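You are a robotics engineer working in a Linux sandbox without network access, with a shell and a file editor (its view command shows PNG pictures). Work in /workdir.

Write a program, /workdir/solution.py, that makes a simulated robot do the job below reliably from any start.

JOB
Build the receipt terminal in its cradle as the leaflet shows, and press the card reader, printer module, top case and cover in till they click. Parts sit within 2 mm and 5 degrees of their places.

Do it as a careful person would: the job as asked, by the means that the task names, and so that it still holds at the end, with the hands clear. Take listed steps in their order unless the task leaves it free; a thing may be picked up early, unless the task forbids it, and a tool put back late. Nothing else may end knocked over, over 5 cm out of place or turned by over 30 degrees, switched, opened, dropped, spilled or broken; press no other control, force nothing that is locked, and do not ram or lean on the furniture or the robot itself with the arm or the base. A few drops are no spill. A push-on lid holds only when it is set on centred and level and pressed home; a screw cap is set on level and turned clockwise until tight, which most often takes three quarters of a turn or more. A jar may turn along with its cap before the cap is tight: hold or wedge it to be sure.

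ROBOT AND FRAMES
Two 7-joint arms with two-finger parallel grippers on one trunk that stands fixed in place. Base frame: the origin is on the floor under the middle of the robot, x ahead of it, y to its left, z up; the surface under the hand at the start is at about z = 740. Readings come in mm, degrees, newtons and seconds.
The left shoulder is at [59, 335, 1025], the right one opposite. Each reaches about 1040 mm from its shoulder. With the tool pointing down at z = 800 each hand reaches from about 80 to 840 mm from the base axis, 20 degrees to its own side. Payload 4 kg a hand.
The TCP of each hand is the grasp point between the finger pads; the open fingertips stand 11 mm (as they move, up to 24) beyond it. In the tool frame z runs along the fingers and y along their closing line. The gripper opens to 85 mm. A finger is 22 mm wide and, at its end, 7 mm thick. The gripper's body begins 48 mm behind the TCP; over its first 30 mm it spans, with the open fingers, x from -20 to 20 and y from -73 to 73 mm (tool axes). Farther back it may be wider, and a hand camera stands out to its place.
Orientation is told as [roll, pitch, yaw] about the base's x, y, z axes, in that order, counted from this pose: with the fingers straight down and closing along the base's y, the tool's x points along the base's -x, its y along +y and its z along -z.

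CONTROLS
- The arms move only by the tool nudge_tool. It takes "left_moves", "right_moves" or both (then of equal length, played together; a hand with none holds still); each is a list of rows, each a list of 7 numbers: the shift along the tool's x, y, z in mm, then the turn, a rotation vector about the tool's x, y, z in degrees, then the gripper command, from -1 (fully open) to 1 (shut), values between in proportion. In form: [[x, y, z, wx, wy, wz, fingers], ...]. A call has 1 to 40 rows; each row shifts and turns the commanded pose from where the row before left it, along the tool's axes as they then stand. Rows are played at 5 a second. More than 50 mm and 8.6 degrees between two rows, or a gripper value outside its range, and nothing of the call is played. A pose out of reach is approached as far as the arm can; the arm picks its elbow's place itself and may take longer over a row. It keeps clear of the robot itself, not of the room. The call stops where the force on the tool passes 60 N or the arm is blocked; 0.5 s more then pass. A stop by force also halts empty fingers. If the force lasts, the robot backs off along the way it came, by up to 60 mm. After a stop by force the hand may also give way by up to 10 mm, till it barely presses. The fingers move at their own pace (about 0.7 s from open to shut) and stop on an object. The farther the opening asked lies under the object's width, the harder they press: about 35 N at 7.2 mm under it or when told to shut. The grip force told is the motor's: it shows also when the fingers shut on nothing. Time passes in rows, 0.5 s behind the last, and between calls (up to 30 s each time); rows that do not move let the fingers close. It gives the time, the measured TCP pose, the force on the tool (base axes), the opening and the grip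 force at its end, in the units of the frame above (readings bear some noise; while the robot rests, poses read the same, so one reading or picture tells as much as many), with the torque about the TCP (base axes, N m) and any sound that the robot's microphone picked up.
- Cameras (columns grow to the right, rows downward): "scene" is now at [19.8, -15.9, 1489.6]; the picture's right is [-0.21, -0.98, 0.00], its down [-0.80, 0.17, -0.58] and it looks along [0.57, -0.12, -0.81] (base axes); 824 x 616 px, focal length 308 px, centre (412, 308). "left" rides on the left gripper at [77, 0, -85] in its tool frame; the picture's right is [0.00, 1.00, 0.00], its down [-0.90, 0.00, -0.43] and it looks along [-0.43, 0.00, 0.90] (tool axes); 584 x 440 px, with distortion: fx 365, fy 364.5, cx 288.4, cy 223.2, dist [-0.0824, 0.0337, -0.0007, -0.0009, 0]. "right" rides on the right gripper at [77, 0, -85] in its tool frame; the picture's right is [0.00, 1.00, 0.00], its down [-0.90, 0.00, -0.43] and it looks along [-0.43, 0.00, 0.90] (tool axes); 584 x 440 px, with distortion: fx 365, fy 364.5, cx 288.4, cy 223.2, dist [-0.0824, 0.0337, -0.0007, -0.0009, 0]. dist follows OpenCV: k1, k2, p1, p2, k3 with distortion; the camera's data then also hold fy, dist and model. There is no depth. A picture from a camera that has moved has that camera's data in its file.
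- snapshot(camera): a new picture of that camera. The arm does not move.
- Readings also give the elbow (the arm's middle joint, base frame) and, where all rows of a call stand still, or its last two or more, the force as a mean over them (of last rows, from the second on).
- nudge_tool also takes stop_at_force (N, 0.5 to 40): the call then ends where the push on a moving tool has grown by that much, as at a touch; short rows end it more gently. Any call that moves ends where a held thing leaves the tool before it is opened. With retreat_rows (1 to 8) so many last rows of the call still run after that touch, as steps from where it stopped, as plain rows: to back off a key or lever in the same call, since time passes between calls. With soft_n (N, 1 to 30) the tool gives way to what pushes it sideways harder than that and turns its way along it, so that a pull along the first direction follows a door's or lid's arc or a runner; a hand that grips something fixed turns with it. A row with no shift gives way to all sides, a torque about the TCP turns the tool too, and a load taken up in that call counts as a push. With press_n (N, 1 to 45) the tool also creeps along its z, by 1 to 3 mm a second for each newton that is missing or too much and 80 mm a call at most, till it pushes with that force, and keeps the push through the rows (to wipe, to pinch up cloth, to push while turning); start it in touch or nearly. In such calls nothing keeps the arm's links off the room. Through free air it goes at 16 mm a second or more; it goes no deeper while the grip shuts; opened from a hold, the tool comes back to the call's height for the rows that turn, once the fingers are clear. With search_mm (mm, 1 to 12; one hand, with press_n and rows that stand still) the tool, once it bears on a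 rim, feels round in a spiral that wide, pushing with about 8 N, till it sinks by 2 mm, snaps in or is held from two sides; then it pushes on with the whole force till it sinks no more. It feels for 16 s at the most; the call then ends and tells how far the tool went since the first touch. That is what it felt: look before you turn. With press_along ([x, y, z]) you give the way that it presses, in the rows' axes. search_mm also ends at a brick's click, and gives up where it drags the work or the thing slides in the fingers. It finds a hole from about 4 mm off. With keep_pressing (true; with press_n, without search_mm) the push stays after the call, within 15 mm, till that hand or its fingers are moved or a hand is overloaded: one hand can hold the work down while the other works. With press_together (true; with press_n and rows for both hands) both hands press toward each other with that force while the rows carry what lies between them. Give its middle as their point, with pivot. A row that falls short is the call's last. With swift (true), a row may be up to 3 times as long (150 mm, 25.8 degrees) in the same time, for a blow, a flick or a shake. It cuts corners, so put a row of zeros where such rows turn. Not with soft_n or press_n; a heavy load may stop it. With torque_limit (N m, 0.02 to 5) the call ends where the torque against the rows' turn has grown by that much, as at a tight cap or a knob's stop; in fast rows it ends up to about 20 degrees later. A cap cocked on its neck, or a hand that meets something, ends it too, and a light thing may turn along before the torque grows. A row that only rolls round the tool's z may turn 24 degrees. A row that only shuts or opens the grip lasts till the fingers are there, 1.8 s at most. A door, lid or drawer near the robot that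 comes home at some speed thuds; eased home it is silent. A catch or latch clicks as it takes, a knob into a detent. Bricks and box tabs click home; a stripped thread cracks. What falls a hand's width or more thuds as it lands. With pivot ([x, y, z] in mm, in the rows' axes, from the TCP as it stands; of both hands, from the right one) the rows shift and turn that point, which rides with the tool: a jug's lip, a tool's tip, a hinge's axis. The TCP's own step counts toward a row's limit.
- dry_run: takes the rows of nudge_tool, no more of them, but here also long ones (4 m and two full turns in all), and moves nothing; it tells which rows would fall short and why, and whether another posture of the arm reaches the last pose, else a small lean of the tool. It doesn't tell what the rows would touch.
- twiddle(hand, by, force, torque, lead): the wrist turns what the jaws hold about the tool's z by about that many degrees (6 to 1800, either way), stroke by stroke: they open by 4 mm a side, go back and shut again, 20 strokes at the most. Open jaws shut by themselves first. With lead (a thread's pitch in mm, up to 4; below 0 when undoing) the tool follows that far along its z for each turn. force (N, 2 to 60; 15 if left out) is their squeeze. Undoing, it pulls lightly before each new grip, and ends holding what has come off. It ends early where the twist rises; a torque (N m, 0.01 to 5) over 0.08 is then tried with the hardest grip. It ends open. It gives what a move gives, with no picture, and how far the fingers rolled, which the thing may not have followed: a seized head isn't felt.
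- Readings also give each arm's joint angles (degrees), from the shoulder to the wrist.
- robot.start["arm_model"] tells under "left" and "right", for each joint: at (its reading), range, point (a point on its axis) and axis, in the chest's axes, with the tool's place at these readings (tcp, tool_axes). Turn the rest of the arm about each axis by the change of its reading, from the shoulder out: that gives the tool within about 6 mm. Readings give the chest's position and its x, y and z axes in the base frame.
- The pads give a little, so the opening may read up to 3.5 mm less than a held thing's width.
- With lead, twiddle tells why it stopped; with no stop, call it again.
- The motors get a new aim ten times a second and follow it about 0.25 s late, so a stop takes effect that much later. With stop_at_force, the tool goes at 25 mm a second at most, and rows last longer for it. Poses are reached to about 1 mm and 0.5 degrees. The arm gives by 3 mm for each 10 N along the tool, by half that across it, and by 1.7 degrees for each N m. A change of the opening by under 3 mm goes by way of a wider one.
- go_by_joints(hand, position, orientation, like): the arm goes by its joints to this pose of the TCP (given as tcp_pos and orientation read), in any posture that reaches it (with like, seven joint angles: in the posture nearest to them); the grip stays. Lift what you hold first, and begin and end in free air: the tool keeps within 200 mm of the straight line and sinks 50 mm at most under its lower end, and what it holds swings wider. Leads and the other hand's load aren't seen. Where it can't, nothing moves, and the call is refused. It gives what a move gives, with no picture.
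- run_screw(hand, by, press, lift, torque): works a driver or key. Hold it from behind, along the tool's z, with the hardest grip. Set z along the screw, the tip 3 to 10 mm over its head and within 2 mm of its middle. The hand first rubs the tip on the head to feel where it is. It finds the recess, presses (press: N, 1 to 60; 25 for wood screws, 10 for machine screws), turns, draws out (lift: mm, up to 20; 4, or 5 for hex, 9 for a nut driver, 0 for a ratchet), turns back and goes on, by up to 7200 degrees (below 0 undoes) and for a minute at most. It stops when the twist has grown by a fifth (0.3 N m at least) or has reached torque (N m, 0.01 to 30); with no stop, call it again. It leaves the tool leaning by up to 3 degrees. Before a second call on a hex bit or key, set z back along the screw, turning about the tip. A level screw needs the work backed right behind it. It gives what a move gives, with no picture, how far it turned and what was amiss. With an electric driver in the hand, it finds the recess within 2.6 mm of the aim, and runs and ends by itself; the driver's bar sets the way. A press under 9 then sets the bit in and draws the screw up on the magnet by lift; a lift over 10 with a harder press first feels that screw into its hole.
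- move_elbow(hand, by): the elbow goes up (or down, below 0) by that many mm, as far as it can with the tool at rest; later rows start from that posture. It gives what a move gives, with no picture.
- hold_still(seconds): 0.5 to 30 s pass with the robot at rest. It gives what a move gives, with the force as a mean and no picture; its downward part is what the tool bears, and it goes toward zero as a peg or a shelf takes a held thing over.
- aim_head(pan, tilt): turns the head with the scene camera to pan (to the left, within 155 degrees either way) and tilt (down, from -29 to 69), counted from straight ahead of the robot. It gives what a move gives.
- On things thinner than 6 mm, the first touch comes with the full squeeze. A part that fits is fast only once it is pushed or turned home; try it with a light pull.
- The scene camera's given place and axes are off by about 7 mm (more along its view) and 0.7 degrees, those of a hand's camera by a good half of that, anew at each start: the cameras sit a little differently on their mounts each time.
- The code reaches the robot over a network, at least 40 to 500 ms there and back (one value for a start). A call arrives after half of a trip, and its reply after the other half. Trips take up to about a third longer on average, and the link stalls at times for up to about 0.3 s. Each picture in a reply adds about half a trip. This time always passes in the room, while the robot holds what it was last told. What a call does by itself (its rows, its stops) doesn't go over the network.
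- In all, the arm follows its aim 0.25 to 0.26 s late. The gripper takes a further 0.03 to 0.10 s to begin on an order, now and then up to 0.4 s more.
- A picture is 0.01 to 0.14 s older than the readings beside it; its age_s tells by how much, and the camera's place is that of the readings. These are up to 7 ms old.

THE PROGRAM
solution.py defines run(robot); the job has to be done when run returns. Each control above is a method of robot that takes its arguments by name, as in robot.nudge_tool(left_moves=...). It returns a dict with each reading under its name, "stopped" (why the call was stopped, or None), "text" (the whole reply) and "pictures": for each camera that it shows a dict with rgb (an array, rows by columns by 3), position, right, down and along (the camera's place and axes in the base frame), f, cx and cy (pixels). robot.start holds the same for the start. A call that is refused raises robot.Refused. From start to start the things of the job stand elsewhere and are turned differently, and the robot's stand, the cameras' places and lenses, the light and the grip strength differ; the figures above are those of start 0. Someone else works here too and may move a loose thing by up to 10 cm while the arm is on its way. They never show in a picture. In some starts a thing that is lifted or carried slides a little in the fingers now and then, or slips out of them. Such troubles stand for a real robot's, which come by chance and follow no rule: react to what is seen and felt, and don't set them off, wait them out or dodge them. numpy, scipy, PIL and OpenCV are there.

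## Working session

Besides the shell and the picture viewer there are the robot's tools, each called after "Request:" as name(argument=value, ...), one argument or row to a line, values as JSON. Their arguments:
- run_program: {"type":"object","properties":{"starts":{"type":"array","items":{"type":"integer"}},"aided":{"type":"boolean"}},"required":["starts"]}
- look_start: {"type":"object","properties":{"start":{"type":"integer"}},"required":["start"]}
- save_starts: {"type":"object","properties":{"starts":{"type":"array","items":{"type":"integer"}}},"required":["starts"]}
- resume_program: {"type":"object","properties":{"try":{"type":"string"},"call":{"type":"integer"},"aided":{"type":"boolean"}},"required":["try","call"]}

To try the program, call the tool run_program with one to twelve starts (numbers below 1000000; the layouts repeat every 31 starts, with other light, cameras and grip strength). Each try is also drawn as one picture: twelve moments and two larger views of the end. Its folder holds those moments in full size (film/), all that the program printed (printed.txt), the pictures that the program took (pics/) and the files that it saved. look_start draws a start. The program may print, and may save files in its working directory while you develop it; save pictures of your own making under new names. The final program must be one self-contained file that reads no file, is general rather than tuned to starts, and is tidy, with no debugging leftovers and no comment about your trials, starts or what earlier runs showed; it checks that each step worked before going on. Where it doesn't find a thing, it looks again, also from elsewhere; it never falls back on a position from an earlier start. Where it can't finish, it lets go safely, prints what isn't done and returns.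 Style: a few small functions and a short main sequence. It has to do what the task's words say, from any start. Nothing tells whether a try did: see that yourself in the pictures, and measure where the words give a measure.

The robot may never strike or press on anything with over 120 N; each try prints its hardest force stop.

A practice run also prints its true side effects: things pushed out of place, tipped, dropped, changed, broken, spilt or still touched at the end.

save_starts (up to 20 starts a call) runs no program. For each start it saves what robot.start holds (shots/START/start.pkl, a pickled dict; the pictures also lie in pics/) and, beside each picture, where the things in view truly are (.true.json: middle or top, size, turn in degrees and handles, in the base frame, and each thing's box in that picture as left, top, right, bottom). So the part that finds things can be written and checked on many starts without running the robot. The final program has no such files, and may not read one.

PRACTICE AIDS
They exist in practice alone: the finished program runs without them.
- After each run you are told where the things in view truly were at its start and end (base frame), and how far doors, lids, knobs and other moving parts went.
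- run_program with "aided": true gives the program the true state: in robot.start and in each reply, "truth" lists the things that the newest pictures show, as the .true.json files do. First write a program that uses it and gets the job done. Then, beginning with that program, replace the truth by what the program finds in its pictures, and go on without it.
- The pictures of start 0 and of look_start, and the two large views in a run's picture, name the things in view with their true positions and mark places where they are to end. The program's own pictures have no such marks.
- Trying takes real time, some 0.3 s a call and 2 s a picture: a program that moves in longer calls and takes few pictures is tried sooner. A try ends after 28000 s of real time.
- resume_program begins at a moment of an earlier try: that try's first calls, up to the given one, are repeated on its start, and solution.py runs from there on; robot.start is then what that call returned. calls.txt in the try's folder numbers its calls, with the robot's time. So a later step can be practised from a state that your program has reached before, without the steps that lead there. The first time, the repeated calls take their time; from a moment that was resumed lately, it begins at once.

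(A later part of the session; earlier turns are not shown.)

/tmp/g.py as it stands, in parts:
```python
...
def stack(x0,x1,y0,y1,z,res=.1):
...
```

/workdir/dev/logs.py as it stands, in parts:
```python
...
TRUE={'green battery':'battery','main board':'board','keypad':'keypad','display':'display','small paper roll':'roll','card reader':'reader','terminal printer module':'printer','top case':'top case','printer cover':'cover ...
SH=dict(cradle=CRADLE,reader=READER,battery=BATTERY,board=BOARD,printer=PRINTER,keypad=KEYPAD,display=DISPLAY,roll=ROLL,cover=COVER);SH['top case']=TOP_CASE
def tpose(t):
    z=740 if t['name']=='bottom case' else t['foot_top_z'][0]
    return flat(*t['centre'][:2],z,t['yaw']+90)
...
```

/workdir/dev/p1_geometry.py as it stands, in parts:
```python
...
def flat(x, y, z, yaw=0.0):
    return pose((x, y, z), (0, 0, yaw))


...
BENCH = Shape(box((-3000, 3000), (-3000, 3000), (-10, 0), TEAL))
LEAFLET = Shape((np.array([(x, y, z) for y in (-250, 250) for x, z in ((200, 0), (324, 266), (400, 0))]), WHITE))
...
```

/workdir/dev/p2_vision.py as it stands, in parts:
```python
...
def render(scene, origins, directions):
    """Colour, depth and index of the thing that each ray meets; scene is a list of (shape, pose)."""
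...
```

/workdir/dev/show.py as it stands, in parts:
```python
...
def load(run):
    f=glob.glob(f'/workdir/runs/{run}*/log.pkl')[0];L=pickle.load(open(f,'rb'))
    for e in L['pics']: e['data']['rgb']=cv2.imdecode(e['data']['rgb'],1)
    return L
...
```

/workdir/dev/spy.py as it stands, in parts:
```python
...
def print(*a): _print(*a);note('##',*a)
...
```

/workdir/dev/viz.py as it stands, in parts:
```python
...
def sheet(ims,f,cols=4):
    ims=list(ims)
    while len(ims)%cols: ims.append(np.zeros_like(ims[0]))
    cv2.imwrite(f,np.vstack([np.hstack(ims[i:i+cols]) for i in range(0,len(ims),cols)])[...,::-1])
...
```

```bash
cd /workdir; cat dev/p3_motion.py dev/p4_find.py
```

```text
# ---------------------------------------------------------------- moving

DOWN = np.diag([-1.0, 1, -1, 1])
CAMERA = np.array([[0, -0.9026, -0.4305, 77], [1, 0, 0, 0], [0, -0.4305, 0.9026, -85], [0, 0, 0, 1]])
WRIST, ARM_REACH = 309.5, 718


class Trouble(Exception):
    """A step did not work."""


def tool_pose(position, spin, lean=(0, 0, 0)):
    """The tool pointing down, spun about the vertical and then leant by a rotation vector."""
    return pose(position, lean) @ flat(0, 0, 0, spin) @ DOWN


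def lean_of(tool):
    return unit(np.cross(tool[:3, 2], (0, 0, 1))) * np.degrees(np.arccos(np.clip(-tool[2, 2], -1, 1)))


class Hand:
    """One arm with its gripper and camera; aim is the pose that it was last told, tool the one that it reads."""

    def __init__(self, robot, side):
        self.robot, self.side, self.sign = robot, side, 1 if side == "left" else -1
        self.shoulder = np.array([59, 335 * self.sign, 1025])
        self.opening, self.correction, self.clicked = 85, np.eye(4), False
        self.read(robot.start)
        self.aim = self.tool

    def read(self, reply):
        turn = Rotation.from_euler("xyz", reply[self.side + "_orientation"], degrees=True).as_rotvec(degrees=True)
        self.tool = pose(reply[self.side + "_tcp_pos"], turn) @ DOWN
        self.width, self.roll = reply[self.side + "_grip_width"], reply[self.side + "_joint angles"][6]
        self.reply = reply
        self.clicked |= "snap" in str(reply.get("heard"))

    def stretch(self, tool):
        """From the shoulder to the wrist."""
        return apply(tool, (0, 0, -WRIST)) - self.shoulder

    def spin_of(self, tool, roll=0):
        """The tool's spin, counted as the last joint has to follow it, and that joint's angle (near roll)."""
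        stretch = self.stretch(tool)
        middle = np.degrees(np.arctan2(stretch[1], stretch[0])) + self.sign * (175 - roll)
        beyond = wrap(yaw_of(pose(turn=-lean_of(tool)) @ tool @ DOWN) - middle)
        return middle + beyond, roll - self.sign * beyond

    def reaches(self, tool):
        return 330 < np.linalg.norm(self.stretch(tool)) < ARM_REACH and abs(self.spin_of(tool)[1]) < 173

    def rows_to(self, targets, step):
        """Rows that lead from the aim through the targets."""
        poses, last = [self.aim], np.r_[self.aim[:3, 3], self.spin_of(self.aim, self.roll)[0], lean_of(self.aim)]
        for target in targets:
            goal = np.r_[target[:3, 3], self.spin_of(target)[0], lean_of(target)]
            if abs(wrap(goal[3] - last[3])) < 10 and np.linalg.norm(goal[:3] - last[:3]) < 100:
                goal[3] = last[3] + wrap(goal[3] - last[3])
            count = 1 + int(max(np.linalg.norm(goal[:3] - last[:3]) / step, np.linalg.norm(goal[3:] - last[3:]) / 8))
            poses += [tool_pose(p[:3], p[3], p[4:]) for p in np.linspace(last, goal, count + 1)[1:]]
            last = goal
        steps = [inv(a) @ b for a, b in zip(poses, poses[1:])]
        return [[*map(float, (*step[:3, 3], *turn_of(step), 1 - self.opening / 42.5))] for step in steps]

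    def play(self, rows, **options):
        """Play the rows; tells whether they ran to their end."""
        for first in range(0, len(rows), 40):
            self.read(self.robot.nudge_tool(**{self.side + "_moves": rows[first:first + 40]}, **options))
            if self.reply["stopped"]:
                return False
        return True

    def move(self, *targets, step=40):
        """Go through free air."""
        for _ in range(2):
            done = self.play(self.rows_to(targets, step))
            miss, turn = gap(self.tool, targets[-1])
            if done and miss < 3 and turn < 1.5:
                self.aim = targets[-1]
                return
            self.aim, targets = self.tool, targets[-1:]
            if not done:
                break
        if miss > 6 or turn > 3:
            raise Trouble(f"the {self.side} hand did not get to its place ({self.reply['stopped']})")

    def creep(self, target, force=5, step=2):
        """Go slowly until something pushes back with this force; tells whether something did."""
        done = self.play(self.rows_to([target], step), stop_at_force=force)
        self.aim = target if done else self.tool
        return not done

    def settle(self):
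        self.read(self.robot.hold_still(seconds=0.5))

    def search(self, radius, force):
        """Push down lightly and feel round for the way in."""
        self.play([[0, 0, 0, 0, 0, 0, 1 - self.opening / 42.5]], press_n=force, search_mm=radius,
                  press_along=(-self.tool[2, :3]).tolist())
        self.aim = self.tool

    def grip(self, opening):
        self.opening = float(np.clip(opening, 0, 85))
        self.play([[0, 0, 0, 0, 0, 0, 1 - self.opening / 42.5]])

    def look(self):
        self.settle()
        data = self.robot.snapshot(camera=self.side)["pictures"][self.side]
        data = dict(data, position=(self.tool @ CAMERA)[:3, 3])
        return Picture(data, self.correction, [(finger_shape(self.width), self.tool)])

    def viewpoint(self, point, distance, roll=140):
        """A pose, as upright as the arm's reach allows, from which the camera faces this point."""
        away = unit((point - self.shoulder) * (1, 1, 0))
        spin = np.degrees(np.arctan2(away[1], away[0])) + self.sign * (175 - roll)
        for lean in range(0, 50, 3):
            tool = tool_pose((0, 0, 0), spin, lean * np.cross(away, (0, 0, 1)))
            tool[:3, 3] = point - apply(tool @ CAMERA, (0, 0, distance))
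            if np.linalg.norm(self.stretch(tool)) < ARM_REACH - 10:
                break
        return tool

    def park(self):
        """Rise and stand by at the hand's own side."""
        aside = tool_pose((400, 420 * self.sign, 960), self.spin_of(self.aim, self.roll)[0].clip(*sorted((40 * self.sign, 320 * self.sign))))
        if gap(self.aim, aside)[0] > 10:
            self.move(raised(self.aim, max(0, 880 - self.aim[2, 3])), aside)


# ---------------------------------------------------------------- finding

BENCH_HEIGHT = 740
TABLE = [(BENCH, flat(0, 0, BENCH_HEIGHT))]
ON_PLANE = np.array([1, 1, 0, 0, 0, 1])
CELL = 2.5


def likeness(picture, shape, where, scene):
    """How well the picture's colours agree with the shape standing there (1 at best), and how much of it is in view."""
    grid = np.meshgrid(*(np.linspace(shape.low[k] - 7, shape.high[k] + 7, 45) for k in (0, 1)), 0.8 * shape.high[2])
    pixels = picture.project(apply(where, np.stack(grid, -1).reshape(-1, 3)))
    pixels = pixels[picture.holds(pixels)]
    if len(pixels) < 300:
        return 0.0, 0.0
    colour, _, index = render([(shape, where), *scene, *picture.fingers], picture.pose[:3, 3], picture.rays(pixels))
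    free = index <= len(scene)
    if free.sum() < 300:
        return 0.0, 0.0
    drawn, seen = (np.log(a[free] + 30) for a in (colour, picture.sample(pixels[None])[0]))
    return unit((drawn - drawn.mean(0)).ravel()) @ unit((seen - seen.mean(0)).ravel()), free.sum() / 45 ** 2


@functools.cache
def top_view(shape, yaw):
    """The shape on the bench from straight above, rows along x and columns along y."""
    half = np.abs(apply(flat(0, 0, 0, yaw), shape.corners)).max(0) + 7
    x, y = (np.arange(-round(h / CELL), round(h / CELL) + 1) * CELL for h in half[:2])
    origins = np.stack(np.meshgrid(x, y, 100, indexing="ij"), -1).reshape(-1, 3)
    colour = render([(shape, flat(0, 0, 0, yaw)), (BENCH, np.eye(4))], origins, np.tile((0, 0, -1.0), (len(origins), 1)))[0]
    return np.log(cv2.GaussianBlur(colour.reshape(len(x), len(y), 3), (0, 0), 0.6) + 30).astype(np.float32)


def sightings(picture, shape, height):
    """The places at this height where the picture looks most like the shape's top view, as (match, pose)."""
    eye, ahead = picture.pose[:3, 3], picture.pose[:3, 2]
    top = height + 0.8 * shape.high[2]
    middle, span = eye + ahead * (top - eye[2]) / ahead[2], max(0.9 * (eye[2] - top), 180)
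    x, y = (np.arange(centre - span, centre + span, CELL) for centre in middle[:2])
    pixels = picture.project(np.stack(np.meshgrid(x, y, top, indexing="ij"), -1)[:, :, 0])
    view = cv2.GaussianBlur(picture.sample(pixels), (0, 0), 0.6)
    view[~picture.holds(pixels, 0)] = np.median(picture.rgb[::8, ::8], axis=(0, 1))
    view, found = np.log(view + 30), []
    for yaw in range(0, 360, 12):
        template = top_view(shape, yaw)
        match = cv2.matchTemplate(view, template, cv2.TM_CCOEFF_NORMED)
        match *= np.minimum(cv2.matchTemplate(view, template, cv2.TM_CCOEFF) / (0.4 * template.var((0, 1)).mean() * template.size), 1).clip(0)
        _, best, _, (column, row) = cv2.minMaxLoc(match)
        found.append((best, flat(x[row + len(template) // 2], y[column + template.shape[1] // 2], height, yaw)))
    return found


def measure(picture, shape, where, scene, spread):
    """Fit the shape both ways round; returns the better pose and its merit, from edges and colours together."""
    results = []
    for flip in (0, 180):
        fitted, support = fit(picture, shape, where @ flat(0, 0, 0, flip), scene, spread)
        alike, share = likeness(picture, shape, fitted, scene)
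        results.append((fitted, (alike + support) / 2 * min(share / 0.7, 1)))
    return max(results, key=lambda result: result[1])


def detect(pictures, shape, heights, scene):
    """The shape's most likely pose in these pictures, and its merit."""
    found = [(*sighting, picture) for picture in pictures for height in heights for sighting in sightings(picture, shape, height)]
    found.sort(key=lambda sighting: -sighting[0])
    tried, results = [], []
    for _, where, picture in found:
        if len(tried) < 5 and not any(picture is other and gap(where, near)[0] < 12 for near, other in tried):
            tried.append((where, picture))
            results.append(measure(picture, shape, where, scene, (4, 4, 0, 0, 0, 6)))
    return max(results, key=lambda result: result[1])
```

```bash
cd /workdir; cat dev/p5_work.py; cat dev/spy.py dev/t_aided.py dev/t_detect.py dev/show.py dev/build.sh
```

```text
# ---------------------------------------------------------------- the parts

@dataclass(frozen=True)
class Grip:
    """A hold on a part: where the fingertips are, which way they close (0 along y, 90 along x), how wide it is."""
    x: float
    z: float
    direction: float
    width: float
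    lean: float = 24

    def tool(self, flip, lean):
        """The tool's pose in the part's axes; it leans about the closing line."""
        tips = flat(self.x, 0, self.z + 11 * abs(np.sin(np.radians(lean))), self.direction + flip)
        return tips @ pose(turn=(0, lean, 0)) @ DOWN @ flat(0, 0, -tip_reach(self.width - 1))


@dataclass(eq=False)
class Part:
    """seat is its x and z in the cradle, entry the height over the seat at which it meets its guides."""
    name: str
    shape: Shape
    seat: tuple
    entry: float
    grips: list
    clicks: bool = False
    turns: tuple = (0,)
    rest: float = 0
    where: np.ndarray = None


def parts_list():
    """The parts in the leaflet's order."""
    return [
        Part("reader", READER, (-77.8, 10.6), 4, [Grip(0, 6, 90, 28, 12)], clicks=True),
        Part("battery", BATTERY, (-16, 10.6), 7, [Grip(-7, 7.5, 0, 38)]),
        Part("board", BOARD, (-36, 30), 6, [Grip(0, -4, 0, 56)], rest=14),
        Part("printer", PRINTER, (69.5, 10.8), 24, [Grip(1.5, 24.5, 0, 71), Grip(1.5, 21, 90, 55)], clicks=True),
        Part("keypad", KEYPAD, (-68, 35), 8, [Grip(0, 5.5, 90, 51.4, 12)]),
        Part("display", DISPLAY, (-3, 35), 8, [Grip(0, 1, 0, 76, 6)], turns=(0, 180)),
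        Part("top case", TOP_CASE, (-35.5, 30), 18, [Grip(-7, 18, 0, 78)], clicks=True),
        Part("roll", ROLL, (78, 21), 20, [Grip(0, 21, 0, 57)], turns=(0, 180)),
        Part("cover", COVER, (69.5, 30), 24, [Grip(0, 26, 0, 32), Grip(0, 26, 90, 12)], clicks=True)]


class Bench:
    """What is known of the things on the bench."""

    def __init__(self, hands):
        self.hands, self.parts, self.cradle = hands, parts_list(), None

    def scene(self, without=None):
        things = [(BENCH, flat(0, 0, BENCH_HEIGHT)), (CRADLE, self.cradle)]
        things += [(part.shape, part.where) for part in self.parts]
        return [(shape, where) for shape, where in things if shape is not without and where is not None]

    def seat(self, part):
        return self.cradle @ flat(part.seat[0], 0, part.seat[1])

    def carry_height(self, part):
        return max(apply(where, shape.corners)[:, 2].max() for shape, where in self.scene(part.shape)) + 12

    def take_turn(self, hand):
        """Get the other hand out of the way."""
        for other in self.hands:
            if other is not hand:
                other.park()


# ---------------------------------------------------------------- planning

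HAND_BODY = Shape(box((-20, 20), (-73, 73), (-78, -48), BLACK), box((-40, 100), (-40, 40), (-200, -70), BLACK))


@dataclass
class Plan:
    cost: float
    hand: Hand
    grip: Grip
    tool: np.ndarray
    goal: np.ndarray


def clearance(tool, opening, things):
    """How far the hand stays from these things."""
    fingers = finger_shape(opening)
    points = apply(tool, np.vstack([fingers.corners, fingers.points[::3], HAND_BODY.points[::4]]))
    return min(shape.clearance(apply(inv(where), points)) for shape, where in things)


def awkwardness(bench, part, hand, grip, tool, where, loose):
    """The cost of holding the part like this at this place; inf where the hand cannot."""
    tool = where @ tool
    above = raised(tool, bench.carry_height(part) - where[2, 3])
    if not (hand.reaches(tool) and hand.reaches(above)):
        return np.inf
    things = [(LEAFLET, bench.cradle), *(bench.scene(part.shape)[1:] if loose else [])]
    room = clearance(tool, min(grip.width + 12, 85), things)
    stretch, roll = np.linalg.norm(hand.stretch(above)), abs(hand.spin_of(tool)[1])
    return 4 * max(6 - room, 0) ** 2 + max(stretch - 690, 0) / 3 + max(roll - 155, 0) / 2


def plans(bench, part, start, goals, seated):
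    """All ways to take the part from start to one of the goals in one grip, the best first."""
    found = []
    for hand, (rank, grip), flip in itertools.product(bench.hands, enumerate(part.grips), (0, 180)):
        for lean in range(-grip.lean, grip.lean + 1, 3):
            tool = grip.tool(flip, lean)
            cost = 5 * rank + 20 * abs(lean) / grip.lean + awkwardness(bench, part, hand, grip, tool, start, True)
            if cost < np.inf:
                found += [Plan(cost + awkwardness(bench, part, hand, grip, tool, goal, not seated), hand, grip, tool, goal)
                          for goal in goals]
    return sorted((plan for plan in found if plan.cost < np.inf), key=lambda plan: plan.cost)


# ---------------------------------------------------------------- handling

def pick(bench, part, plan):
    """Take the part and lift it; returns its pose in the tool's axes."""
    hand, scene = plan.hand, bench.scene(part.shape)
    bench.take_turn(hand)
    lift = bench.carry_height(part) - part.where[2, 3]
    hand.opening = min(plan.grip.width + 24, 85)
    hand.move(raised(part.where @ plan.tool, lift))
    part.where, support = fit(hand.look(), part.shape, part.where, scene, 3 * ON_PLANE)
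    if support < 0.4:
        raise Trouble(f"the {part.name} is not where it was")
    hand.opening = min(plan.grip.width + 12, 85)
    grasp = part.where @ plan.tool
    hand.move(raised(grasp, part.shape.high[2] - plan.grip.z + 6), step=20)
    if hand.creep(grasp, 8):
        raise Trouble(f"the fingers met something over the {part.name}")
    hand.grip(0)
    part.where, support = fit(hand.look(), part.shape, part.where, scene, ON_PLANE)
    held = inv(hand.tool) @ part.where
    hand.move(raised(hand.aim, lift), step=15)
    return held


def place(bench, part, plan, held):
    hand, goal = plan.hand, plan.goal
    hand.move(raised(goal @ inv(held), bench.carry_height(part) - goal[2, 3]), step=30)
    hand.creep(raised(goal @ inv(held), part.entry + 8), step=4)
    picture = hand.look()
    fit(picture, part.shape, hand.tool @ held, bench.scene(part.shape), (1, 1, 1, 1, 1, 1))
    part.where, support = fit(picture, part.shape, hand.tool @ held, bench.scene(part.shape), ON_PLANE)
    fit(picture, CRADLE, bench.cradle, bench.scene(CRADLE), 0.5 * ON_PLANE)
    held = inv(hand.tool) @ part.where
    hand.aim = hand.tool
    target = pose(OFFSET) @ goal @ inv(held)
    hand.clicked = False
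    hand.creep(raised(target, part.entry + 2))
    hand.creep(raised(target, -6), force=5, step=1)
    off = (inv(goal) @ hand.tool @ held)[:3, 3]
    print(part.name, "touch", off.round(2), hand.clicked)
    if off[2] > 1.5:
        hand.search(3, 10)
        print(part.name, "search", (inv(goal) @ hand.tool @ held)[:3, 3].round(2), hand.clicked)
        hand.creep(raised(hand.aim, -10), force=3, step=1)
        fit(hand.look(), part.shape, hand.tool @ held, bench.scene(part.shape), (1, 1, 1, 2, 2, 1))
    if part.clicks and not hand.clicked:
        hand.creep(raised(hand.aim, -20), force=15, step=2)
        print(part.name, "press", (inv(goal) @ hand.tool @ held)[:3, 3].round(2), hand.clicked)
    hand.grip(hand.width + 5)
    hand.move(raised(hand.aim, 40), step=10)
    hand.grip(85)
    part.where, support = fit(hand.look(), part.shape, goal, bench.scene(part.shape), ON_PLANE)
    print(part.name, "sits", (inv(bench.seat(part)) @ part.where)[:3, 3].round(2), round(support, 2))


def calibrate_hand(bench, hand):
    bench.take_turn(hand)
    pictures = []
    for roll, distance, x in ((150, 260, -60), (100, 190, 60), (40, 260, 60), (-20, 190, -60), (-80, 260, -60), (-140, 190, 60)):
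        hand.move(hand.viewpoint(apply(bench.cradle, (x, 0, 20)), distance, roll))
        pictures.append(hand.look())
    hand.correction, bench.cradle, miss = calibrate(pictures, bench.cradle)
    print(hand.side, hand.correction[:3, 3].round(2), turn_of(hand.correction).round(2), bench.cradle[:3, 3].round(2), yaw_of(bench.cradle), miss)


def survey(bench):
    pictures = []
    for hand in bench.hands:
        bench.take_turn(hand)
        for x, y in ((420, 340), (650, 330), (650, 110), (420, 110)):
            hand.move(tool_pose((x, y * hand.sign, 1005), 15 * hand.sign * (y > 200)))
            pictures.append(hand.look())
    return pictures


# ======== development harness
import pickle, time, traceback
np.set_printoptions(suppress=True, linewidth=220)
TRUE={'green battery':'battery','main board':'board','keypad':'keypad','display':'display','small paper roll':'roll','card reader':'reader','terminal printer module':'printer','top case':'top case','printer cover':'cover','bottom case':'cradle'}
NAMES={id(v):k for k,v in list(globals().items()) if isinstance(v,Shape)}
LOG=dict(pics=[],fits=[],truth={},first={});TR=[]
def six(T): return np.r_[T[:3,3],turn_of(T)].round(2)
def tpose(t): return flat(*t['centre'][:2],740 if t['name']=='bottom case' else t['foot_top_z'][0],t.get('yaw',0)+90)
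def note(*a): TR.append(' '.join(str(x) for x in a))
_print=print
def print(*a): _print(*a);note('##',*a)
class Spy:
    def __init__(s,r): s.r=r;s.start=r.start;s.Refused=r.Refused;s.n=0;s.side='left';s.see(r.start)
    def see(s,r):
        for t in r.get('truth') or []:
            if t['name'] in TRUE: LOG['truth'][TRUE[t['name']]]=t;LOG['first'].setdefault(TRUE[t['name']],t)
    def __getattr__(s,name):
        def call(**k):
            r=getattr(s.r,name)(**k);s.n+=1;s.see(r)
            s.side='left' if 'left_moves' in k else 'right' if 'right_moves' in k else k.get('hand',s.side)
            d=s.side;o={a:b for a,b in k.items() if not a.endswith('_moves')}
            if name=='snapshot': s.truth=r.get('truth')
            elif name!='hold_still' or k['seconds']!=0.5:
                st=r.get('stopped') or ''
                note(s.n,d[0],len(k.get(d+'_moves',[])) or name,*[f'{a[:6]}={b}' for a,b in o.items()],*r.get(d+'_tcp_pos',[]),'|',*r.get(d+'_orientation',[]),'F',*r.get(d+'_force',[]),'w',r.get(d+'_grip_width'),'FORCE' if 'as was asked' in st else st,r.get('heard',''))
                if 'press_n' in k or name=='dry_run': note('   ',[l for l in r['text'].split('\n') if not l.startswith(('left','right','chest','head','t:'))])
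            s.last=r
            return r
        return call
_look=Hand.look
def look(h):
    p=_look(h);p.no=len(LOG['pics']);d=h.robot.last['pictures'][h.side]
    LOG['pics'].append(dict(side=h.side,data=dict(d,rgb=cv2.imencode('.png',d['rgb'])[1]),tool=h.tool,width=h.width,C=h.correction,call=h.robot.n,truth=h.robot.truth,force=h.reply.get(h.side+'_mean force')))
    note(h.robot.n,'pic',p.no,h.side,h.tool[:3,3].round(1),'F',h.reply.get(h.side+'_mean force'));return p
Hand.look=look
_fit=fit
def fit(picture,shape,where,scene,spread,*a,**k):
    W,s=_fit(picture,shape,where,scene,spread,*a,**k)
    if not QUIET:
        LOG['fits'].append(dict(pic=picture.no,shape=NAMES[id(shape)],start=where,where=W,support=s,spread=spread,scene=[(NAMES[id(a)],b) for a,b in scene]))
        note('   fit',len(LOG['fits'])-1,'pic',picture.no,NAMES[id(shape)],six(inv(where)@W),'s',round(s,2))
    return W,s
QUIET=[]
def quiet(name):
    f=globals().get(name)
    def g(*a,**k):
        QUIET.append(1)
        try: return f(*a,**k)
        finally: QUIET.pop()
    if f: globals()[name]=g
quiet('calibrate');quiet('detect')
def run(robot):
    try: main(Spy(robot))
    except Exception: print(traceback.format_exc()[-900:])
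    pickle.dump(LOG,open('log.pkl','wb'));open('trace.txt','w').write('\n'.join(TR)+'\n')


def main(robot):
    global OFFSET
    bench=Bench([Hand(robot,'left'),Hand(robot,'right')])
    survey(bench)
    bench.cradle=tpose(LOG['truth']['cradle'])
    OFFSET={60:(1.3,1,0),-40:(-1.3,1,0),-90:(0,0,0)}[bench.cradle[1,3]]
    for hand in bench.hands[::-1]: calibrate_hand(bench,hand)
    if not any(OFFSET):
        hand.grip(10);out=[]
        for z in (23,20,18,16.5,15,13):
            T=bench.cradle@flat(-84,0,z+24,90)@DOWN
            hand.move(raised(T,20));hand.creep(T);hand.creep(pose((-16,0,0))@T,2,.5);hand.settle();p=apply(inv(bench.cradle),hand.tool[:3,3])
            out.append((round(30-p[2]+24,1),round(p[0]+102.5-hand.width/2,1)));hand.creep(T);hand.move(raised(T,20))
        print(np.array(out).T);hand.move(raised(T,60))
    for part in bench.parts: part.where=tpose(LOG['truth'][part.name])
    for part in bench.parts:
        for attempt in range(3):
            try:
                part.where=tpose(LOG['truth'][part.name])
                plan=plans(bench,part,part.where,[bench.seat(part)@flat(0,0,0,t) for t in part.turns],True)[0]
                note('##',part.name,plan.hand.side,round(plan.cost,1),plan.grip,lean_of(plan.tool).round())
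                held=pick(bench,part,plan)
                place(bench,part,plan,held);break
            except Trouble as e: print(e)
    for hand in bench.hands: hand.park()
import sys,os; os.environ['OMP_NUM_THREADS']='1';os.environ['OPENBLAS_NUM_THREADS']='1';sys.path.insert(0,'/workdir/dev')
from show import *
from multiprocessing import Pool
cv2.setNumThreads(1)
def one(f):
    L=pickle.load(open(f,'rb'))
    if 'log' in L: E=[e for e in L['log'] if e['tag']=='survey'];T={TRUE[k]:v for k,v in L['truth'].items() if k in TRUE}
    else:
        E=L['pics'][:8];T=L['first']
        for e in E: e['data']['rgb']=cv2.imdecode(e['data']['rgb'],1)
    P=[picture(e) for e in E];out=[];t=time.time()
    for n,sh in SH.items():
        W0=tpose(T[n]);W,m=detect(P,sh,[W0[2,3]],TABLE);d,a=gap(W,W0)
        if n in('display','roll'): a=min(a,180-a)
        out.append(f"{n[:4]} {m:.2f}"+(f" !{d:.0f}/{a:.0f}" if d>7 or a>4 else ''))
    return f.split('/')[-2]+' '+' | '.join(out)+f' {time.time()-t:.0f}s'
if __name__=='__main__':
    F=[f for a in sys.argv[1:] for f in sorted(glob.glob(f'/workdir/runs/{a}*/log.pkl'))]
    for r in Pool(2).imap(one,F): print(r)
import sys; sys.path.insert(0,'/workdir/dev')
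from logs import *
import sol
def load(run):
    f=glob.glob(f'/workdir/runs/{run}*/log.pkl')[0];L=pickle.load(open(f,'rb'))
    for e in L['pics']: e['data']['rgb']=cv2.imdecode(e['data']['rgb'],1)
    return L
def fitview(L,k,size=500,edges=True,half=None):
    f=L['fits'][k];e=L['pics'][f['pic']];p=picture(e,e['C'])
    return overlay(p,getattr(sol,f['shape']),f['where'],[(getattr(sol,a),b) for a,b in f['scene']],size,half,f"fit{k} pic{f['pic']} s{f['support']:.2f}",edges)
def picview(L,k,size=500,crop=440):
    im=L['pics'][k]['data']['rgb'][220-crop//2:220+crop//2,292-crop//2:292+crop//2][::-1,::-1]
    im=cv2.resize(im,(size,size),interpolation=cv2.INTER_CUBIC);cv2.putText(im,f'pic{k}',(4,16),0,.5,(255,255,0),1);return im
if __name__=='__main__':
    L=load(sys.argv[1]);ims=[]
    for a in sys.argv[2:]:
        ims.append(fitview(L,int(a[1:])) if a[0]=='f' else fitview(L,int(a[1:]),edges=False) if a[0]=='g' else picview(L,int(a[1:]),crop=440 if a[0]=='p' else 300))
    sheet(ims,'/workdir/v/a.png',min(4,len(ims)) if len(ims)!=6 else 3)
#!/bin/bash
cd /workdir; cat dev/p[0-9]_*.py > dev/sol.py; cat dev/sol.py "$@" > solution.py
```

```bash
cd /workdir; cat dev/logs.py dev/viz.py dev/list.py; cat /tmp/f.py; ls runs; ls v | head -50; ls shots/11 shots/11/pics
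```

```text
from viz import *
import time,glob
TRUE={'green battery':'battery','main board':'board','keypad':'keypad','display':'display','small paper roll':'roll','card reader':'reader','terminal printer module':'printer','top case':'top case','printer cover':'cover','bottom case':'cradle'}
SH=dict(cradle=CRADLE,reader=READER,battery=BATTERY,board=BOARD,printer=PRINTER,keypad=KEYPAD,display=DISPLAY,roll=ROLL,cover=COVER);SH['top case']=TOP_CASE
def tpose(t):
    z=740 if t['name']=='bottom case' else t['foot_top_z'][0]
    return flat(*t['centre'][:2],z,t['yaw']+90)
def picture(e,C=np.eye(4)):
    return Picture(dict(e['data'],position=(e['tool']@CAMERA)[:3,3]),C,[(finger_shape(e['width']),e['tool'])])
import sys; sys.path.insert(0,'/workdir/dev')
from sol import *
import pickle
def overlay(pic,shape,where,scene,size=440,half=None,text='',edges=True):
    c=pic.project(apply(where,shape.corners)); mid=(c.min(0)+c.max(0))/2
    half=half or max((c.max(0)-c.min(0)).max()/2+12,30)
    half=min(half,300); k=size/(2*half)
    M=np.array([[-k,0,size/2+k*mid[0]],[0,-k,size/2+k*mid[1]]])
    im=cv2.warpAffine(pic.rgb,M,(size,size),flags=cv2.INTER_CUBIC).clip(0,255).astype(np.uint8)
    e=find_edges(pic,shape,where,scene,4) if edges else None
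    if e is not None:
        f,s=e.nearest_peak(np.zeros(len(e.points)),1.0)
        for p,ok in zip(e.pixels@M[:,:2].T+M[:,2],(s>.25)&(abs(f)<1.2)):
            cv2.circle(im,(int(p[0]*16),int(p[1]*16)),18,(0,255,0) if ok else (255,0,255),-1,cv2.LINE_AA,4)
    for i,t in enumerate(text.split('\n')):
        cv2.putText(im,t,(4,16+16*i),0,.5,(0,0,0),3);cv2.putText(im,t,(4,16+16*i),0,.5,(255,255,0),1)
    return im
def sheet(ims,f,cols=4):
    ims=list(ims)
    while len(ims)%cols: ims.append(np.zeros_like(ims[0]))
    cv2.imwrite(f,np.vstack([np.hstack(ims[i:i+cols]) for i in range(0,len(ims),cols)])[...,::-1])
def mount(side): return np.array([[0,-.9026,-.4305,77],[1,0,0,0],[0,-.4305,.9026,-85],[0,0,0,1]])
def six(T): return np.r_[T[:3,3],turn_of(T)].round(2)
np.set_printoptions(suppress=True,linewidth=200)
import json,pickle,numpy as np,cv2
names=['card reader','green battery','main board','terminal printer module','keypad','display','top case','small paper roll','printer cover']
for s in range(33):
    T={}
    for c in ['scene','left','right']:
        for t in json.load(open(f'shots/{s}/pics/000_{c}.true.json'))['things']: T[t['name']]=t
    st=pickle.load(open(f'shots/{s}/start.pkl','rb'))
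    b=np.array(T['bottom case']['centre'][:2])
    sh=[]
    for c in ['left','right']:
        g=cv2.cvtColor(st['pictures'][c]['rgb'],cv2.COLOR_RGB2GRAY).astype(float)
        l=np.abs(cv2.Laplacian(g,cv2.CV_64F)); gr=np.hypot(cv2.Sobel(g,cv2.CV_64F,1,0),cv2.Sobel(g,cv2.CV_64F,0,1))
        sh.append(f"{np.percentile(l,99.5)/np.percentile(gr,99.5):.2f}/{np.median(l):.0f}")
    print(s,b,T['bottom case']['yaw'],sh,' '.join(f"{n.split()[-1][:4]}({T[n]['centre'][0]-b[0]:.0f},{T[n]['centre'][1]-b[1]:.0f})" if n in T else n+'?' for n in names))
import sys; sys.path.insert(0,'dev')
from logs import *
import json
for s in range(31):
    T={}
    for c in ['scene','left','right']:
        for t in json.load(open(f'shots/{s}/pics/000_{c}.true.json'))['things']:
            if t['name'] in TRUE: T[TRUE[t['name']]]=t
    class R: start=pickle.load(open(f'shots/{s}/start.pkl','rb'))
    b=Bench([Hand(R,'left'),Hand(R,'right')]);b.cradle=tpose(T['cradle'])
    for p in b.parts: p.where=tpose(T[p.name])
    out=[]
    for p in b.parts:
        P=plans(b,p,p.where,[b.seat(p)@flat(0,0,0,t) for t in p.turns],True)
        out.append(f"{p.name[:4]}:"+(f"{P[0].hand.side[0]}{P[0].cost:3.0f}/{P[0].grip.direction//90}/{np.linalg.norm(lean_of(P[0].tool)):2.0f}" if P else '   --    '))
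        p.where=b.seat(p)
    print(f'{s:2}',*out)
003_start0
004_start0
005_start18
006_start18
007_start10
007_start6
008_start11
009_start11
010_start11
010_start18
010_start9
a.png
b.png
c.png
d.png
e.png
f.png
g.png
h.png
i.png
shots/11:
pics
start.pkl

shots/11/pics:
000_left.json
000_left.png
000_left.true.json
000_right.json
000_right.png
000_right.true.json
000_scene.json
000_scene.png
000_scene.true.json
```

View /workdir/start0/pics/000_scene.png

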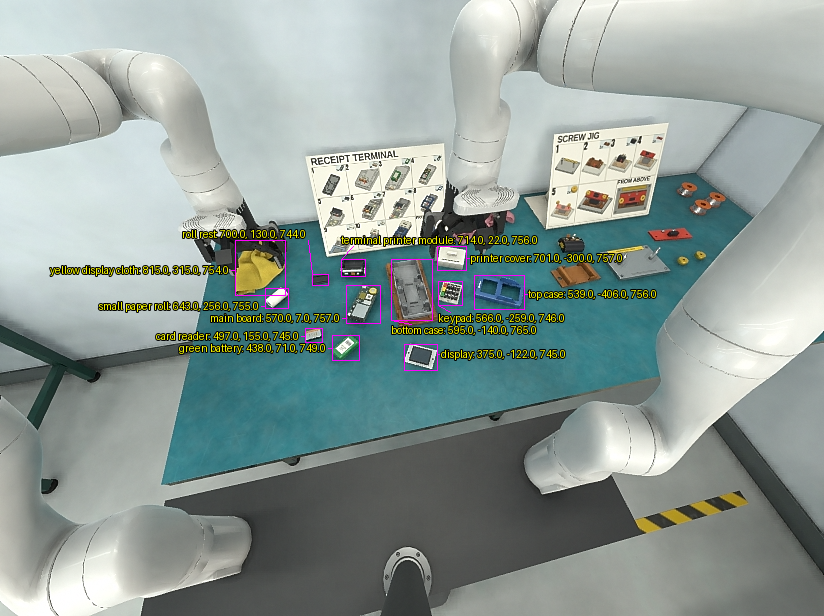

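```bash
cd /workdir; bash dev/build.sh; time python /tmp/f.py
```

```text
 0 read:l  0/1/ 0 batt:r  0/0/ 0 boar:r  0/0/ 0 prin:r 13/0/15 keyp:r  0/1/ 0 disp:r  0/0/ 0 top :r  0/0/ 0 roll:l 20/0/21 cove:r  0/0/ 0
 1 read:   --     batt:r  0/0/ 0 boar:r  0/0/ 0 prin:l 19/0/21 keyp:r  0/1/ 0 disp:r  0/0/ 0 top :r  0/0/ 0 roll:r  5/0/ 6 cove:r  5/0/ 6
 2 read:l  0/1/ 0 batt:l  0/0/ 0 boar:l  0/0/ 0 prin:   --     keyp:r  0/1/ 0 disp:l  0/0/ 0 top :l  0/0/ 0 roll:l  8/0/ 9 cove:l 12/0/12
 3 read:r  9/1/ 0 batt:l  0/0/ 0 boar:l  0/0/ 0 prin:r  0/0/ 0 keyp:l  0/1/ 0 disp:r  0/0/ 0 top :r  0/0/ 0 roll:l 13/0/15 cove:r  0/0/ 0
 4 read:l  0/1/ 0 batt:l  0/0/ 0 boar:l  0/0/ 0 prin:l 20/0/15 keyp:r  0/1/ 0 disp:l303/0/ 6 top :l  0/0/ 0 roll:l 10/0/12 cove:   --    
 5 read:l  2/1/ 0 batt:l  0/0/ 0 boar:l  0/0/ 0 prin:r  0/0/ 0 keyp:r  0/1/ 0 disp:r  0/0/ 0 top :r  0/0/ 0 roll:   --     cove:r  0/0/ 0
 6 read:l  0/1/ 0 batt:l  0/0/ 0 boar:l  0/0/ 0 prin:l 12/0/15 keyp:l  0/1/ 0 disp:l 29/0/ 6 top :   --     roll:l 15/0/18 cove:   --    
 7 read:l  0/1/ 0 batt:l  0/0/ 0 boar:l  0/0/ 0 prin:l755/0/24 keyp:r  0/1/ 0 disp:r  0/0/ 0 top :r  0/0/ 0 roll:l  4/0/ 3 cove:r  5/0/ 6
 8 read:l  0/1/ 0 batt:l  0/0/ 0 boar:l  0/0/ 0 prin:l 12/0/12 keyp:l  0/1/ 0 disp:r  0/0/ 0 top :r  0/0/ 0 roll:r  9/0/ 9 cove:r  0/0/ 0
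 9 read:l  0/1/ 0 batt:l  0/0/ 0 boar:l  0/0/ 0 prin:r  5/0/ 6 keyp:l  0/1/ 0 disp:r  0/0/ 0 top :r  0/0/ 0 roll:r 12/0/15 cove:r  0/0/ 0
10 read:r  0/1/ 0 batt:r  0/0/ 0 boar:r  0/0/ 0 prin:r 22/1/21 keyp:r  0/1/ 0 disp:r  0/0/ 0 top :r  0/0/ 0 roll:   --     cove:r  8/0/ 9
11 read:l  0/1/ 0 batt:l  0/0/ 0 boar:l  0/0/ 0 prin:l  0/0/ 0 keyp:l  0/1/ 0 disp:l  0/0/ 0 top :l  0/0/ 0 roll:l  0/0/ 0 cove:r 11/0/ 9
12 read:l  0/1/ 0 batt:l  0/0/ 0 boar:l  0/0/ 0 prin:r 10/0/12 keyp:l  0/1/ 0 disp:r  0/0/ 0 top :r  0/0/ 0 roll:l 13/0/15 cove:r  0/0/ 0
13 read:l  0/1/ 0 batt:l  0/0/ 0 boar:l  0/0/ 0 prin:l 30/1/21 keyp:l  0/1/ 0 disp:r  0/0/ 0 top :r  0/0/ 0 roll:   --     cove:r  8/0/ 9
14 read:l  0/1/ 0 batt:l  0/0/ 0 boar:l  0/0/ 0 prin:l 10/0/ 9 keyp:l  0/1/ 0 disp:l  0/0/ 0 top :r  0/0/ 0 roll:   --     cove:r 12/0/12
15 read:l  0/1/ 0 batt:l  0/0/ 0 boar:l  0/0/ 0 prin:l  5/0/ 6 keyp:r  0/1/ 0 disp:l  0/0/ 0 top :r  0/0/ 0 roll:l  4/0/ 3 cove:r  5/0/ 6
16 read:l  0/1/ 0 batt:l  2/0/ 3 boar:l  0/0/ 0 prin:   --     keyp:l  0/1/ 0 disp:r  0/0/ 0 top :r  0/0/ 0 roll:l  8/0/ 9 cove:r  0/0/ 0
17 read:l  0/1/ 0 batt:r  0/0/ 0 boar:l  0/0/ 0 prin:   --     keyp:l  0/1/ 0 disp:r  0/0/ 0 top :r  0/0/ 0 roll:r  0/0/ 0 cove:r  0/0/ 0
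18 read:l  0/1/ 0 batt:l  0/0/ 0 boar:l  0/0/ 0 prin:l  6/0/ 6 keyp:l  0/1/ 0 disp:r  0/0/ 0 top :r  0/0/ 0 roll:l  8/0/ 9 cove:r  0/0/ 0
19 read:l  0/1/ 0 batt:r  0/0/ 0 boar:l  2/0/ 3 prin:l 19/0/21 keyp:r  0/1/ 0 disp:r  0/0/ 0 top :r  0/0/ 0 roll:r 18/0/21 cove:r  5/0/ 6
20 read:l  0/1/ 0 batt:l  2/0/ 3 boar:l  0/0/ 0 prin:l 17/0/18 keyp:r  0/1/ 0 disp:r 18/0/ 3 top :r  2/0/ 0 roll:l 18/0/21 cove:r 18/0/21
21 read:l  5/1/ 3 batt:l  0/0/ 0 boar:l  0/0/ 0 prin:   --     keyp:l 11/1/ 0 disp:r  0/0/ 0 top :r  0/0/ 0 roll:r  9/0/ 9 cove:r  9/0/ 9
22 read:r  0/1/ 0 batt:l  7/0/ 6 boar:r  0/0/ 0 prin:l 19/0/21 keyp:l  0/1/ 0 disp:r  0/0/ 0 top :r  0/0/ 0 roll:l 20/0/24 cove:r 15/1/ 6
23 read:l  0/1/ 0 batt:l 86/0/21 boar:l  0/0/ 0 prin:r 17/1/12 keyp:r  0/1/ 0 disp:l  0/0/ 0 top :r  0/0/ 0 roll:r  0/0/ 0 cove:r  0/0/ 0
24 read:l  0/1/ 0 batt:   --     boar:l  0/0/ 0 prin:l 14/0/15 keyp:l  0/1/ 0 disp:r167/0/ 0 top :r  0/0/ 0 roll:r  9/0/ 9 cove:r 24/1/ 9
25 read:l  0/1/ 0 batt:l 93/0/ 6 boar:l  0/0/ 0 prin:l  6/0/ 6 keyp:r  0/1/ 0 disp:l  0/0/ 0 top :r  0/0/ 0 roll:r  2/0/ 3 cove:r  0/0/ 0
26 read:l  0/1/ 0 batt:l  0/0/ 0 boar:l  0/0/ 0 prin:   --     keyp:l  0/1/ 0 disp:r  7/0/ 0 top :r  0/0/ 0 roll:l  8/0/ 9 cove:r 16/0/18
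27 read:l  0/1/ 0 batt:l  0/0/ 0 boar:l  0/0/ 0 prin:l 15/1/ 9 keyp:l  0/1/ 0 disp:r  0/0/ 0 top :r  0/0/ 0 roll:r  2/0/ 0 cove:r  2/0/ 0
28 read:l  0/1/ 0 batt:l  7/0/ 6 boar:l  5/0/ 6 prin:   --     keyp:r  0/1/ 0 disp:r  5/0/ 0 top :r  0/0/ 0 roll:r 15/0/18 cove:r 15/0/18
29 read:r  0/1/ 0 batt:l  7/0/ 6 boar:l  5/0/ 6 prin:l 21/0/24 keyp:l  0/1/ 0 disp:r  5/0/ 0 top :r  0/0/ 0 roll:r 15/0/18 cove:r 15/0/18
30 read:l  0/1/ 0 batt:l  0/0/ 0 boar:l  0/0/ 0 prin:r  4/0/ 3 keyp:l  0/1/ 0 disp:r  0/0/ 0 top :r  0/0/ 0 roll:l 13/0/15 cove:r  0/0/ 0
real	0m55.971s
user	1m47.394s
sys	0m0.386s
```

```bash
cd /workdir; cat > /tmp/lay.py <<'E'
import sys; sys.path.insert(0,'dev')
from logs import *
import json
ims=[]
for s in map(int,sys.argv[1:]):
    T={};O={}
    for c in ['scene','left','right']:
        for t in json.load(open(f'shots/{s}/pics/000_{c}.true.json'))['things']:
            if t['name'] in TRUE: T[TRUE[t['name']]]=t
            else: O[t['name']]=t
    sc=[(BENCH,flat(0,0,740))]+[(SH[n],tpose(t)) for n,t in T.items()]+[(LEAFLET,tpose(T['cradle']))]
    x=np.arange(1000,280,-2.2);y=np.arange(520,-560,-2.2)
    o=np.stack(np.meshgrid(x,y,1200,indexing='ij'),-1).reshape(-1,3)
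    im=render(sc,o,np.tile((0,0,-1.),(len(o),1)))[0].reshape(len(x),len(y),3).astype(np.uint8).copy()
    for n,t in O.items():
        c=t.get('centre') or t.get('top');cv2.circle(im,(int((520-c[1])/2.2),int((1000-c[0])/2.2)),5,(255,0,255),1)
    for sg in (1,-1): cv2.circle(im,(int((520-335*sg)/2.2),int((1000-59)/2.2)),int(712/2.2),(255,255,0),1)
    cv2.putText(im,str(s),(4,20),0,.7,(255,255,0),2);ims.append(im)
sheet(ims,'v/a.png',4)
E
python /tmp/lay.py 2 4 5 6 7 10 13 14 16 17 21 23 24 25 26 28
```

```text
(no output)
```

View /workdir/v/a.png

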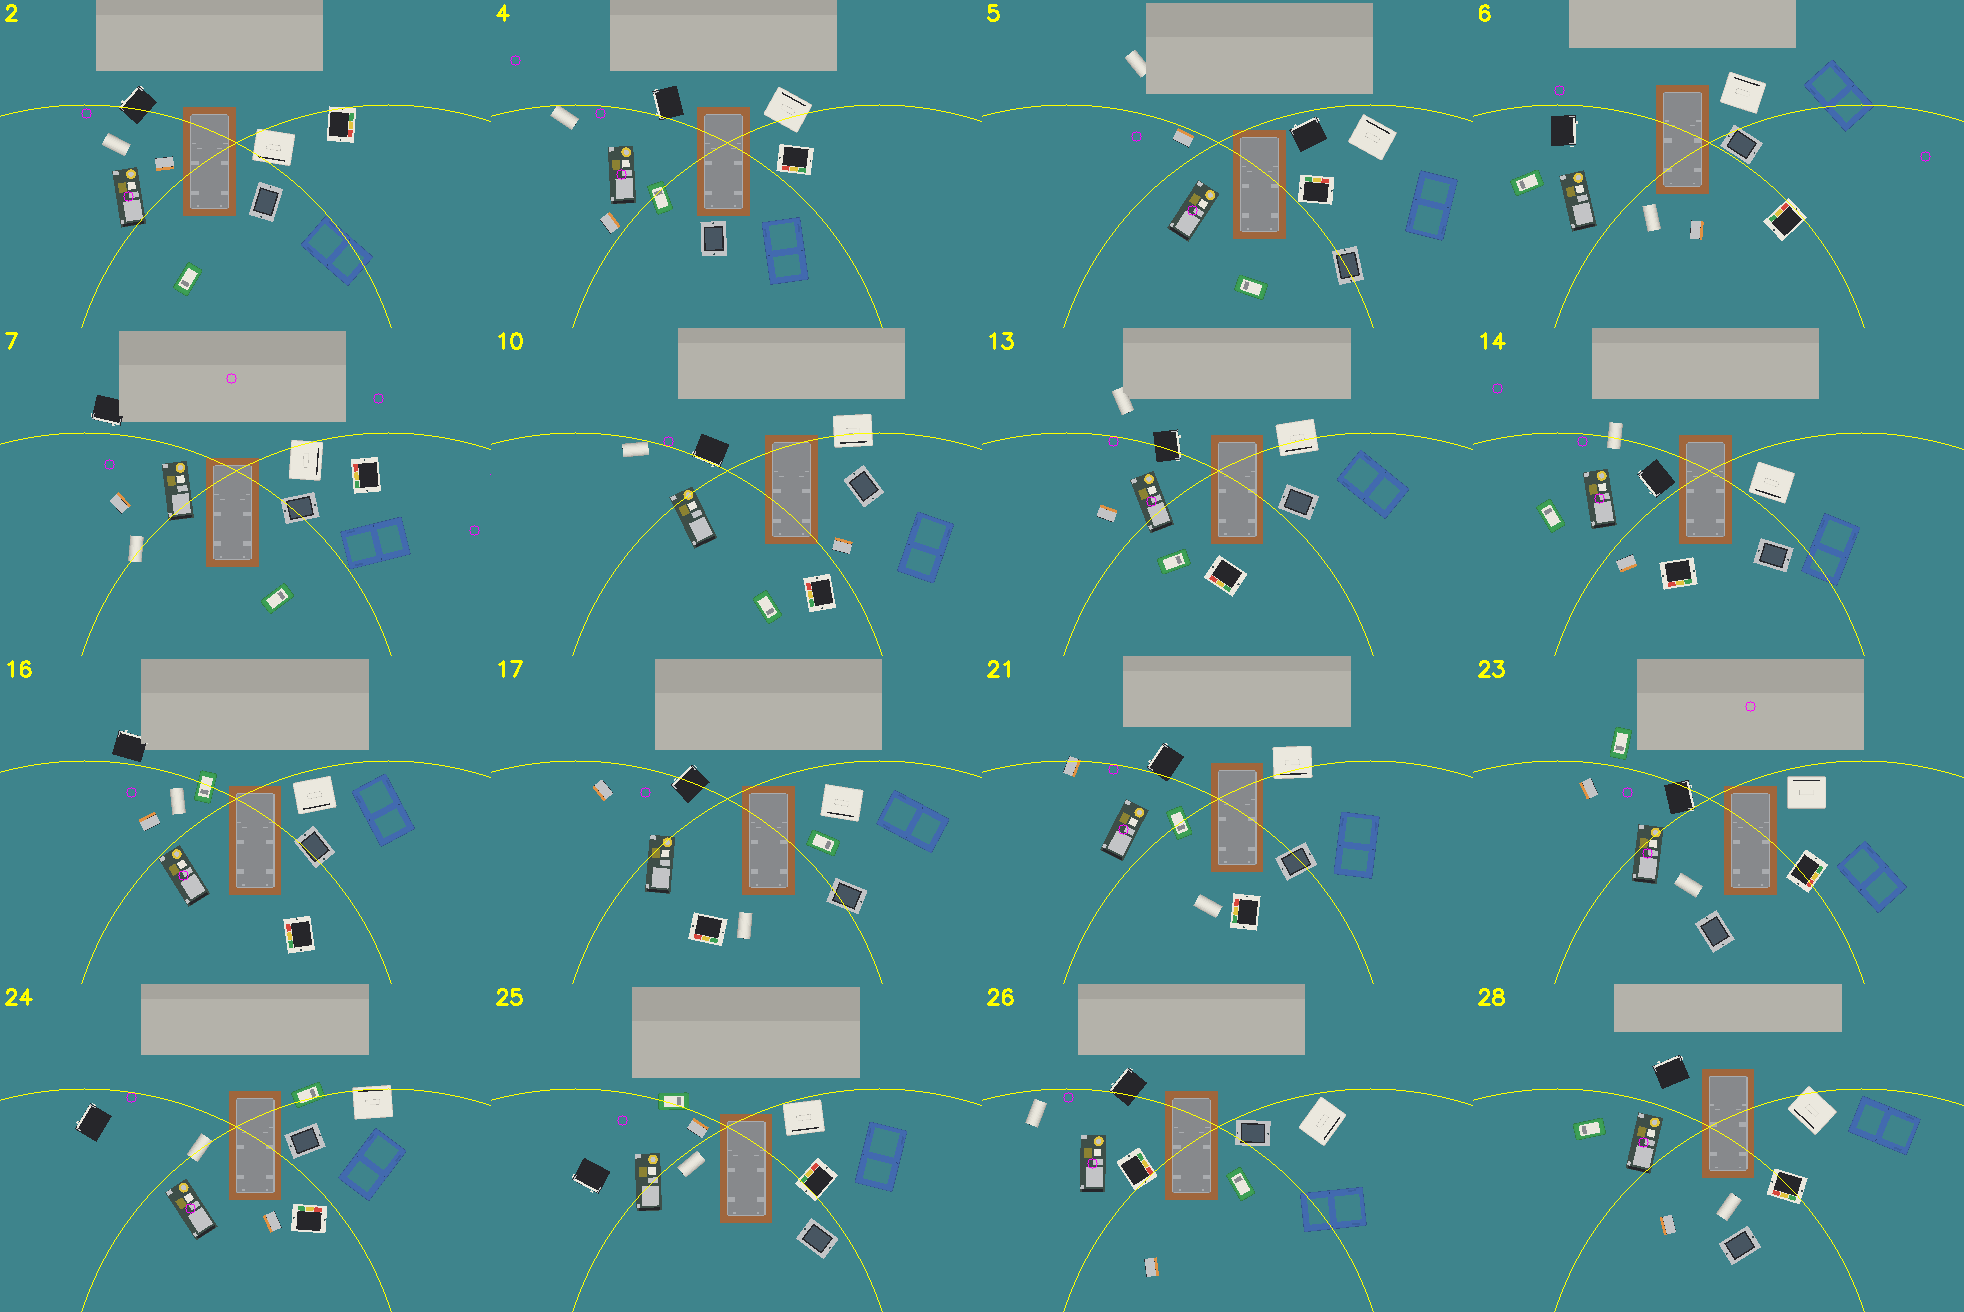

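```bash
cd /workdir; python - <<'E'
import json
for s in (7,23,16):
    O={}
    for c in ['scene','left','right']:
        for t in json.load(open(f'shots/{s}/pics/000_{c}.true.json'))['things']: O[t['name']]=t
    b=O['bottom case']['centre']
    print(s,b)
    for n,t in O.items():
        if s==7 or 'leaf' in n or 'cloth' in n: print('  ',n,{k:v for k,v in t.items() if k in('centre','size','yaw','foot_top_z')})
E
python - <<'E'
import cv2,numpy as np
ims=[cv2.resize(cv2.imread(f'/workdir/shots/{s}/pics/000_scene.png')[100:400,150:600],None,fx=2,fy=2,interpolation=cv2.INTER_CUBIC) for s in (7,16,5,13)]
cv2.imwrite('/workdir/v/a.png',np.vstack([np.hstack(ims[:2]),np.hstack(ims[2:])]))
E
```

```text
7 [595.0, 10.0, 765.0]
   green battery {'centre': [406.0, -89.0, 749.0], 'size': [38.0, 68.0, 18.0], 'yaw': 37.0, 'foot_top_z': [740.0, 758.0]}
   main board {'centre': [643.0, 130.0, 757.0], 'size': [56.0, 126.0, 6.0], 'yaw': -83.0, 'foot_top_z': [754.0, 760.0]}
   keypad {'centre': [677.0, -284.0, 746.0], 'size': [76.0, 60.0, 13.0], 'yaw': -175.0, 'foot_top_z': [740.0, 753.0]}
   display {'centre': [605.0, -139.0, 745.0], 'size': [76.0, 56.0, 10.0], 'yaw': -78.0, 'foot_top_z': [740.0, 749.0]}
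   small paper roll {'centre': [515.0, 222.0, 755.0], 'size': [57.0, 30.0, 30.0], 'yaw': 175.0, 'foot_top_z': [740.0, 770.0]}
   card reader {'centre': [616.0, 257.0, 745.0], 'size': [40.0, 28.0, 9.0], 'yaw': 44.0, 'foot_top_z': [740.0, 749.0]}
   terminal printer module {'centre': [819.0, 282.0, 756.0], 'size': [71.0, 60.0, 32.0], 'yaw': -103.0, 'foot_top_z': [740.0, 772.0]}
   top case {'centre': [528.0, -305.0, 756.0], 'size': [86.0, 139.0, 32.0], 'yaw': -166.0, 'foot_top_z': [740.0, 772.0]}
   printer cover {'centre': [710.0, -152.0, 757.0], 'size': [86.0, 71.0, 35.0], 'yaw': -4.0, 'foot_top_z': [740.0, 775.0]}
   bottom case {'centre': [595.0, 10.0, 765.0], 'size': [86.0, 210.0, 34.0], 'yaw': -90.0, 'foot_top_z': [748.0, 782.0]}
   roll rest {'centre': [700.0, 280.0, 744.0], 'size': [34.0, 50.0, 9.0], 'yaw': 0.0, 'foot_top_z': [740.0, 749.0]}
   module nest {'centre': [555.0, -525.0, 750.0], 'size': [140.0, 70.0, 21.0], 'yaw': -86.0, 'foot_top_z': [740.0, 761.0]}
   pink display cloth {'centre': [844.0, -312.0, 760.0]}
   bare printer module {'centre': [678.0, -570.0, 756.0], 'size': [71.0, 62.0, 32.0], 'yaw': 82.0, 'foot_top_z': [740.0, 772.0]}
   terminal leaflet {'centre': [889.0, 10.0, 873.0], 'size': [420.0, 193.0, 265.0], 'yaw': -90.0, 'foot_top_z': [740.0, 1005.0]}
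23 [595.0, -90.0, 765.0]
   terminal leaflet {'centre': [889.0, -90.0, 873.0], 'size': [420.0, 193.0, 265.0], 'yaw': -90.0, 'foot_top_z': [740.0, 1005.0]}
16 [595.0, -40.0, 765.0]
```

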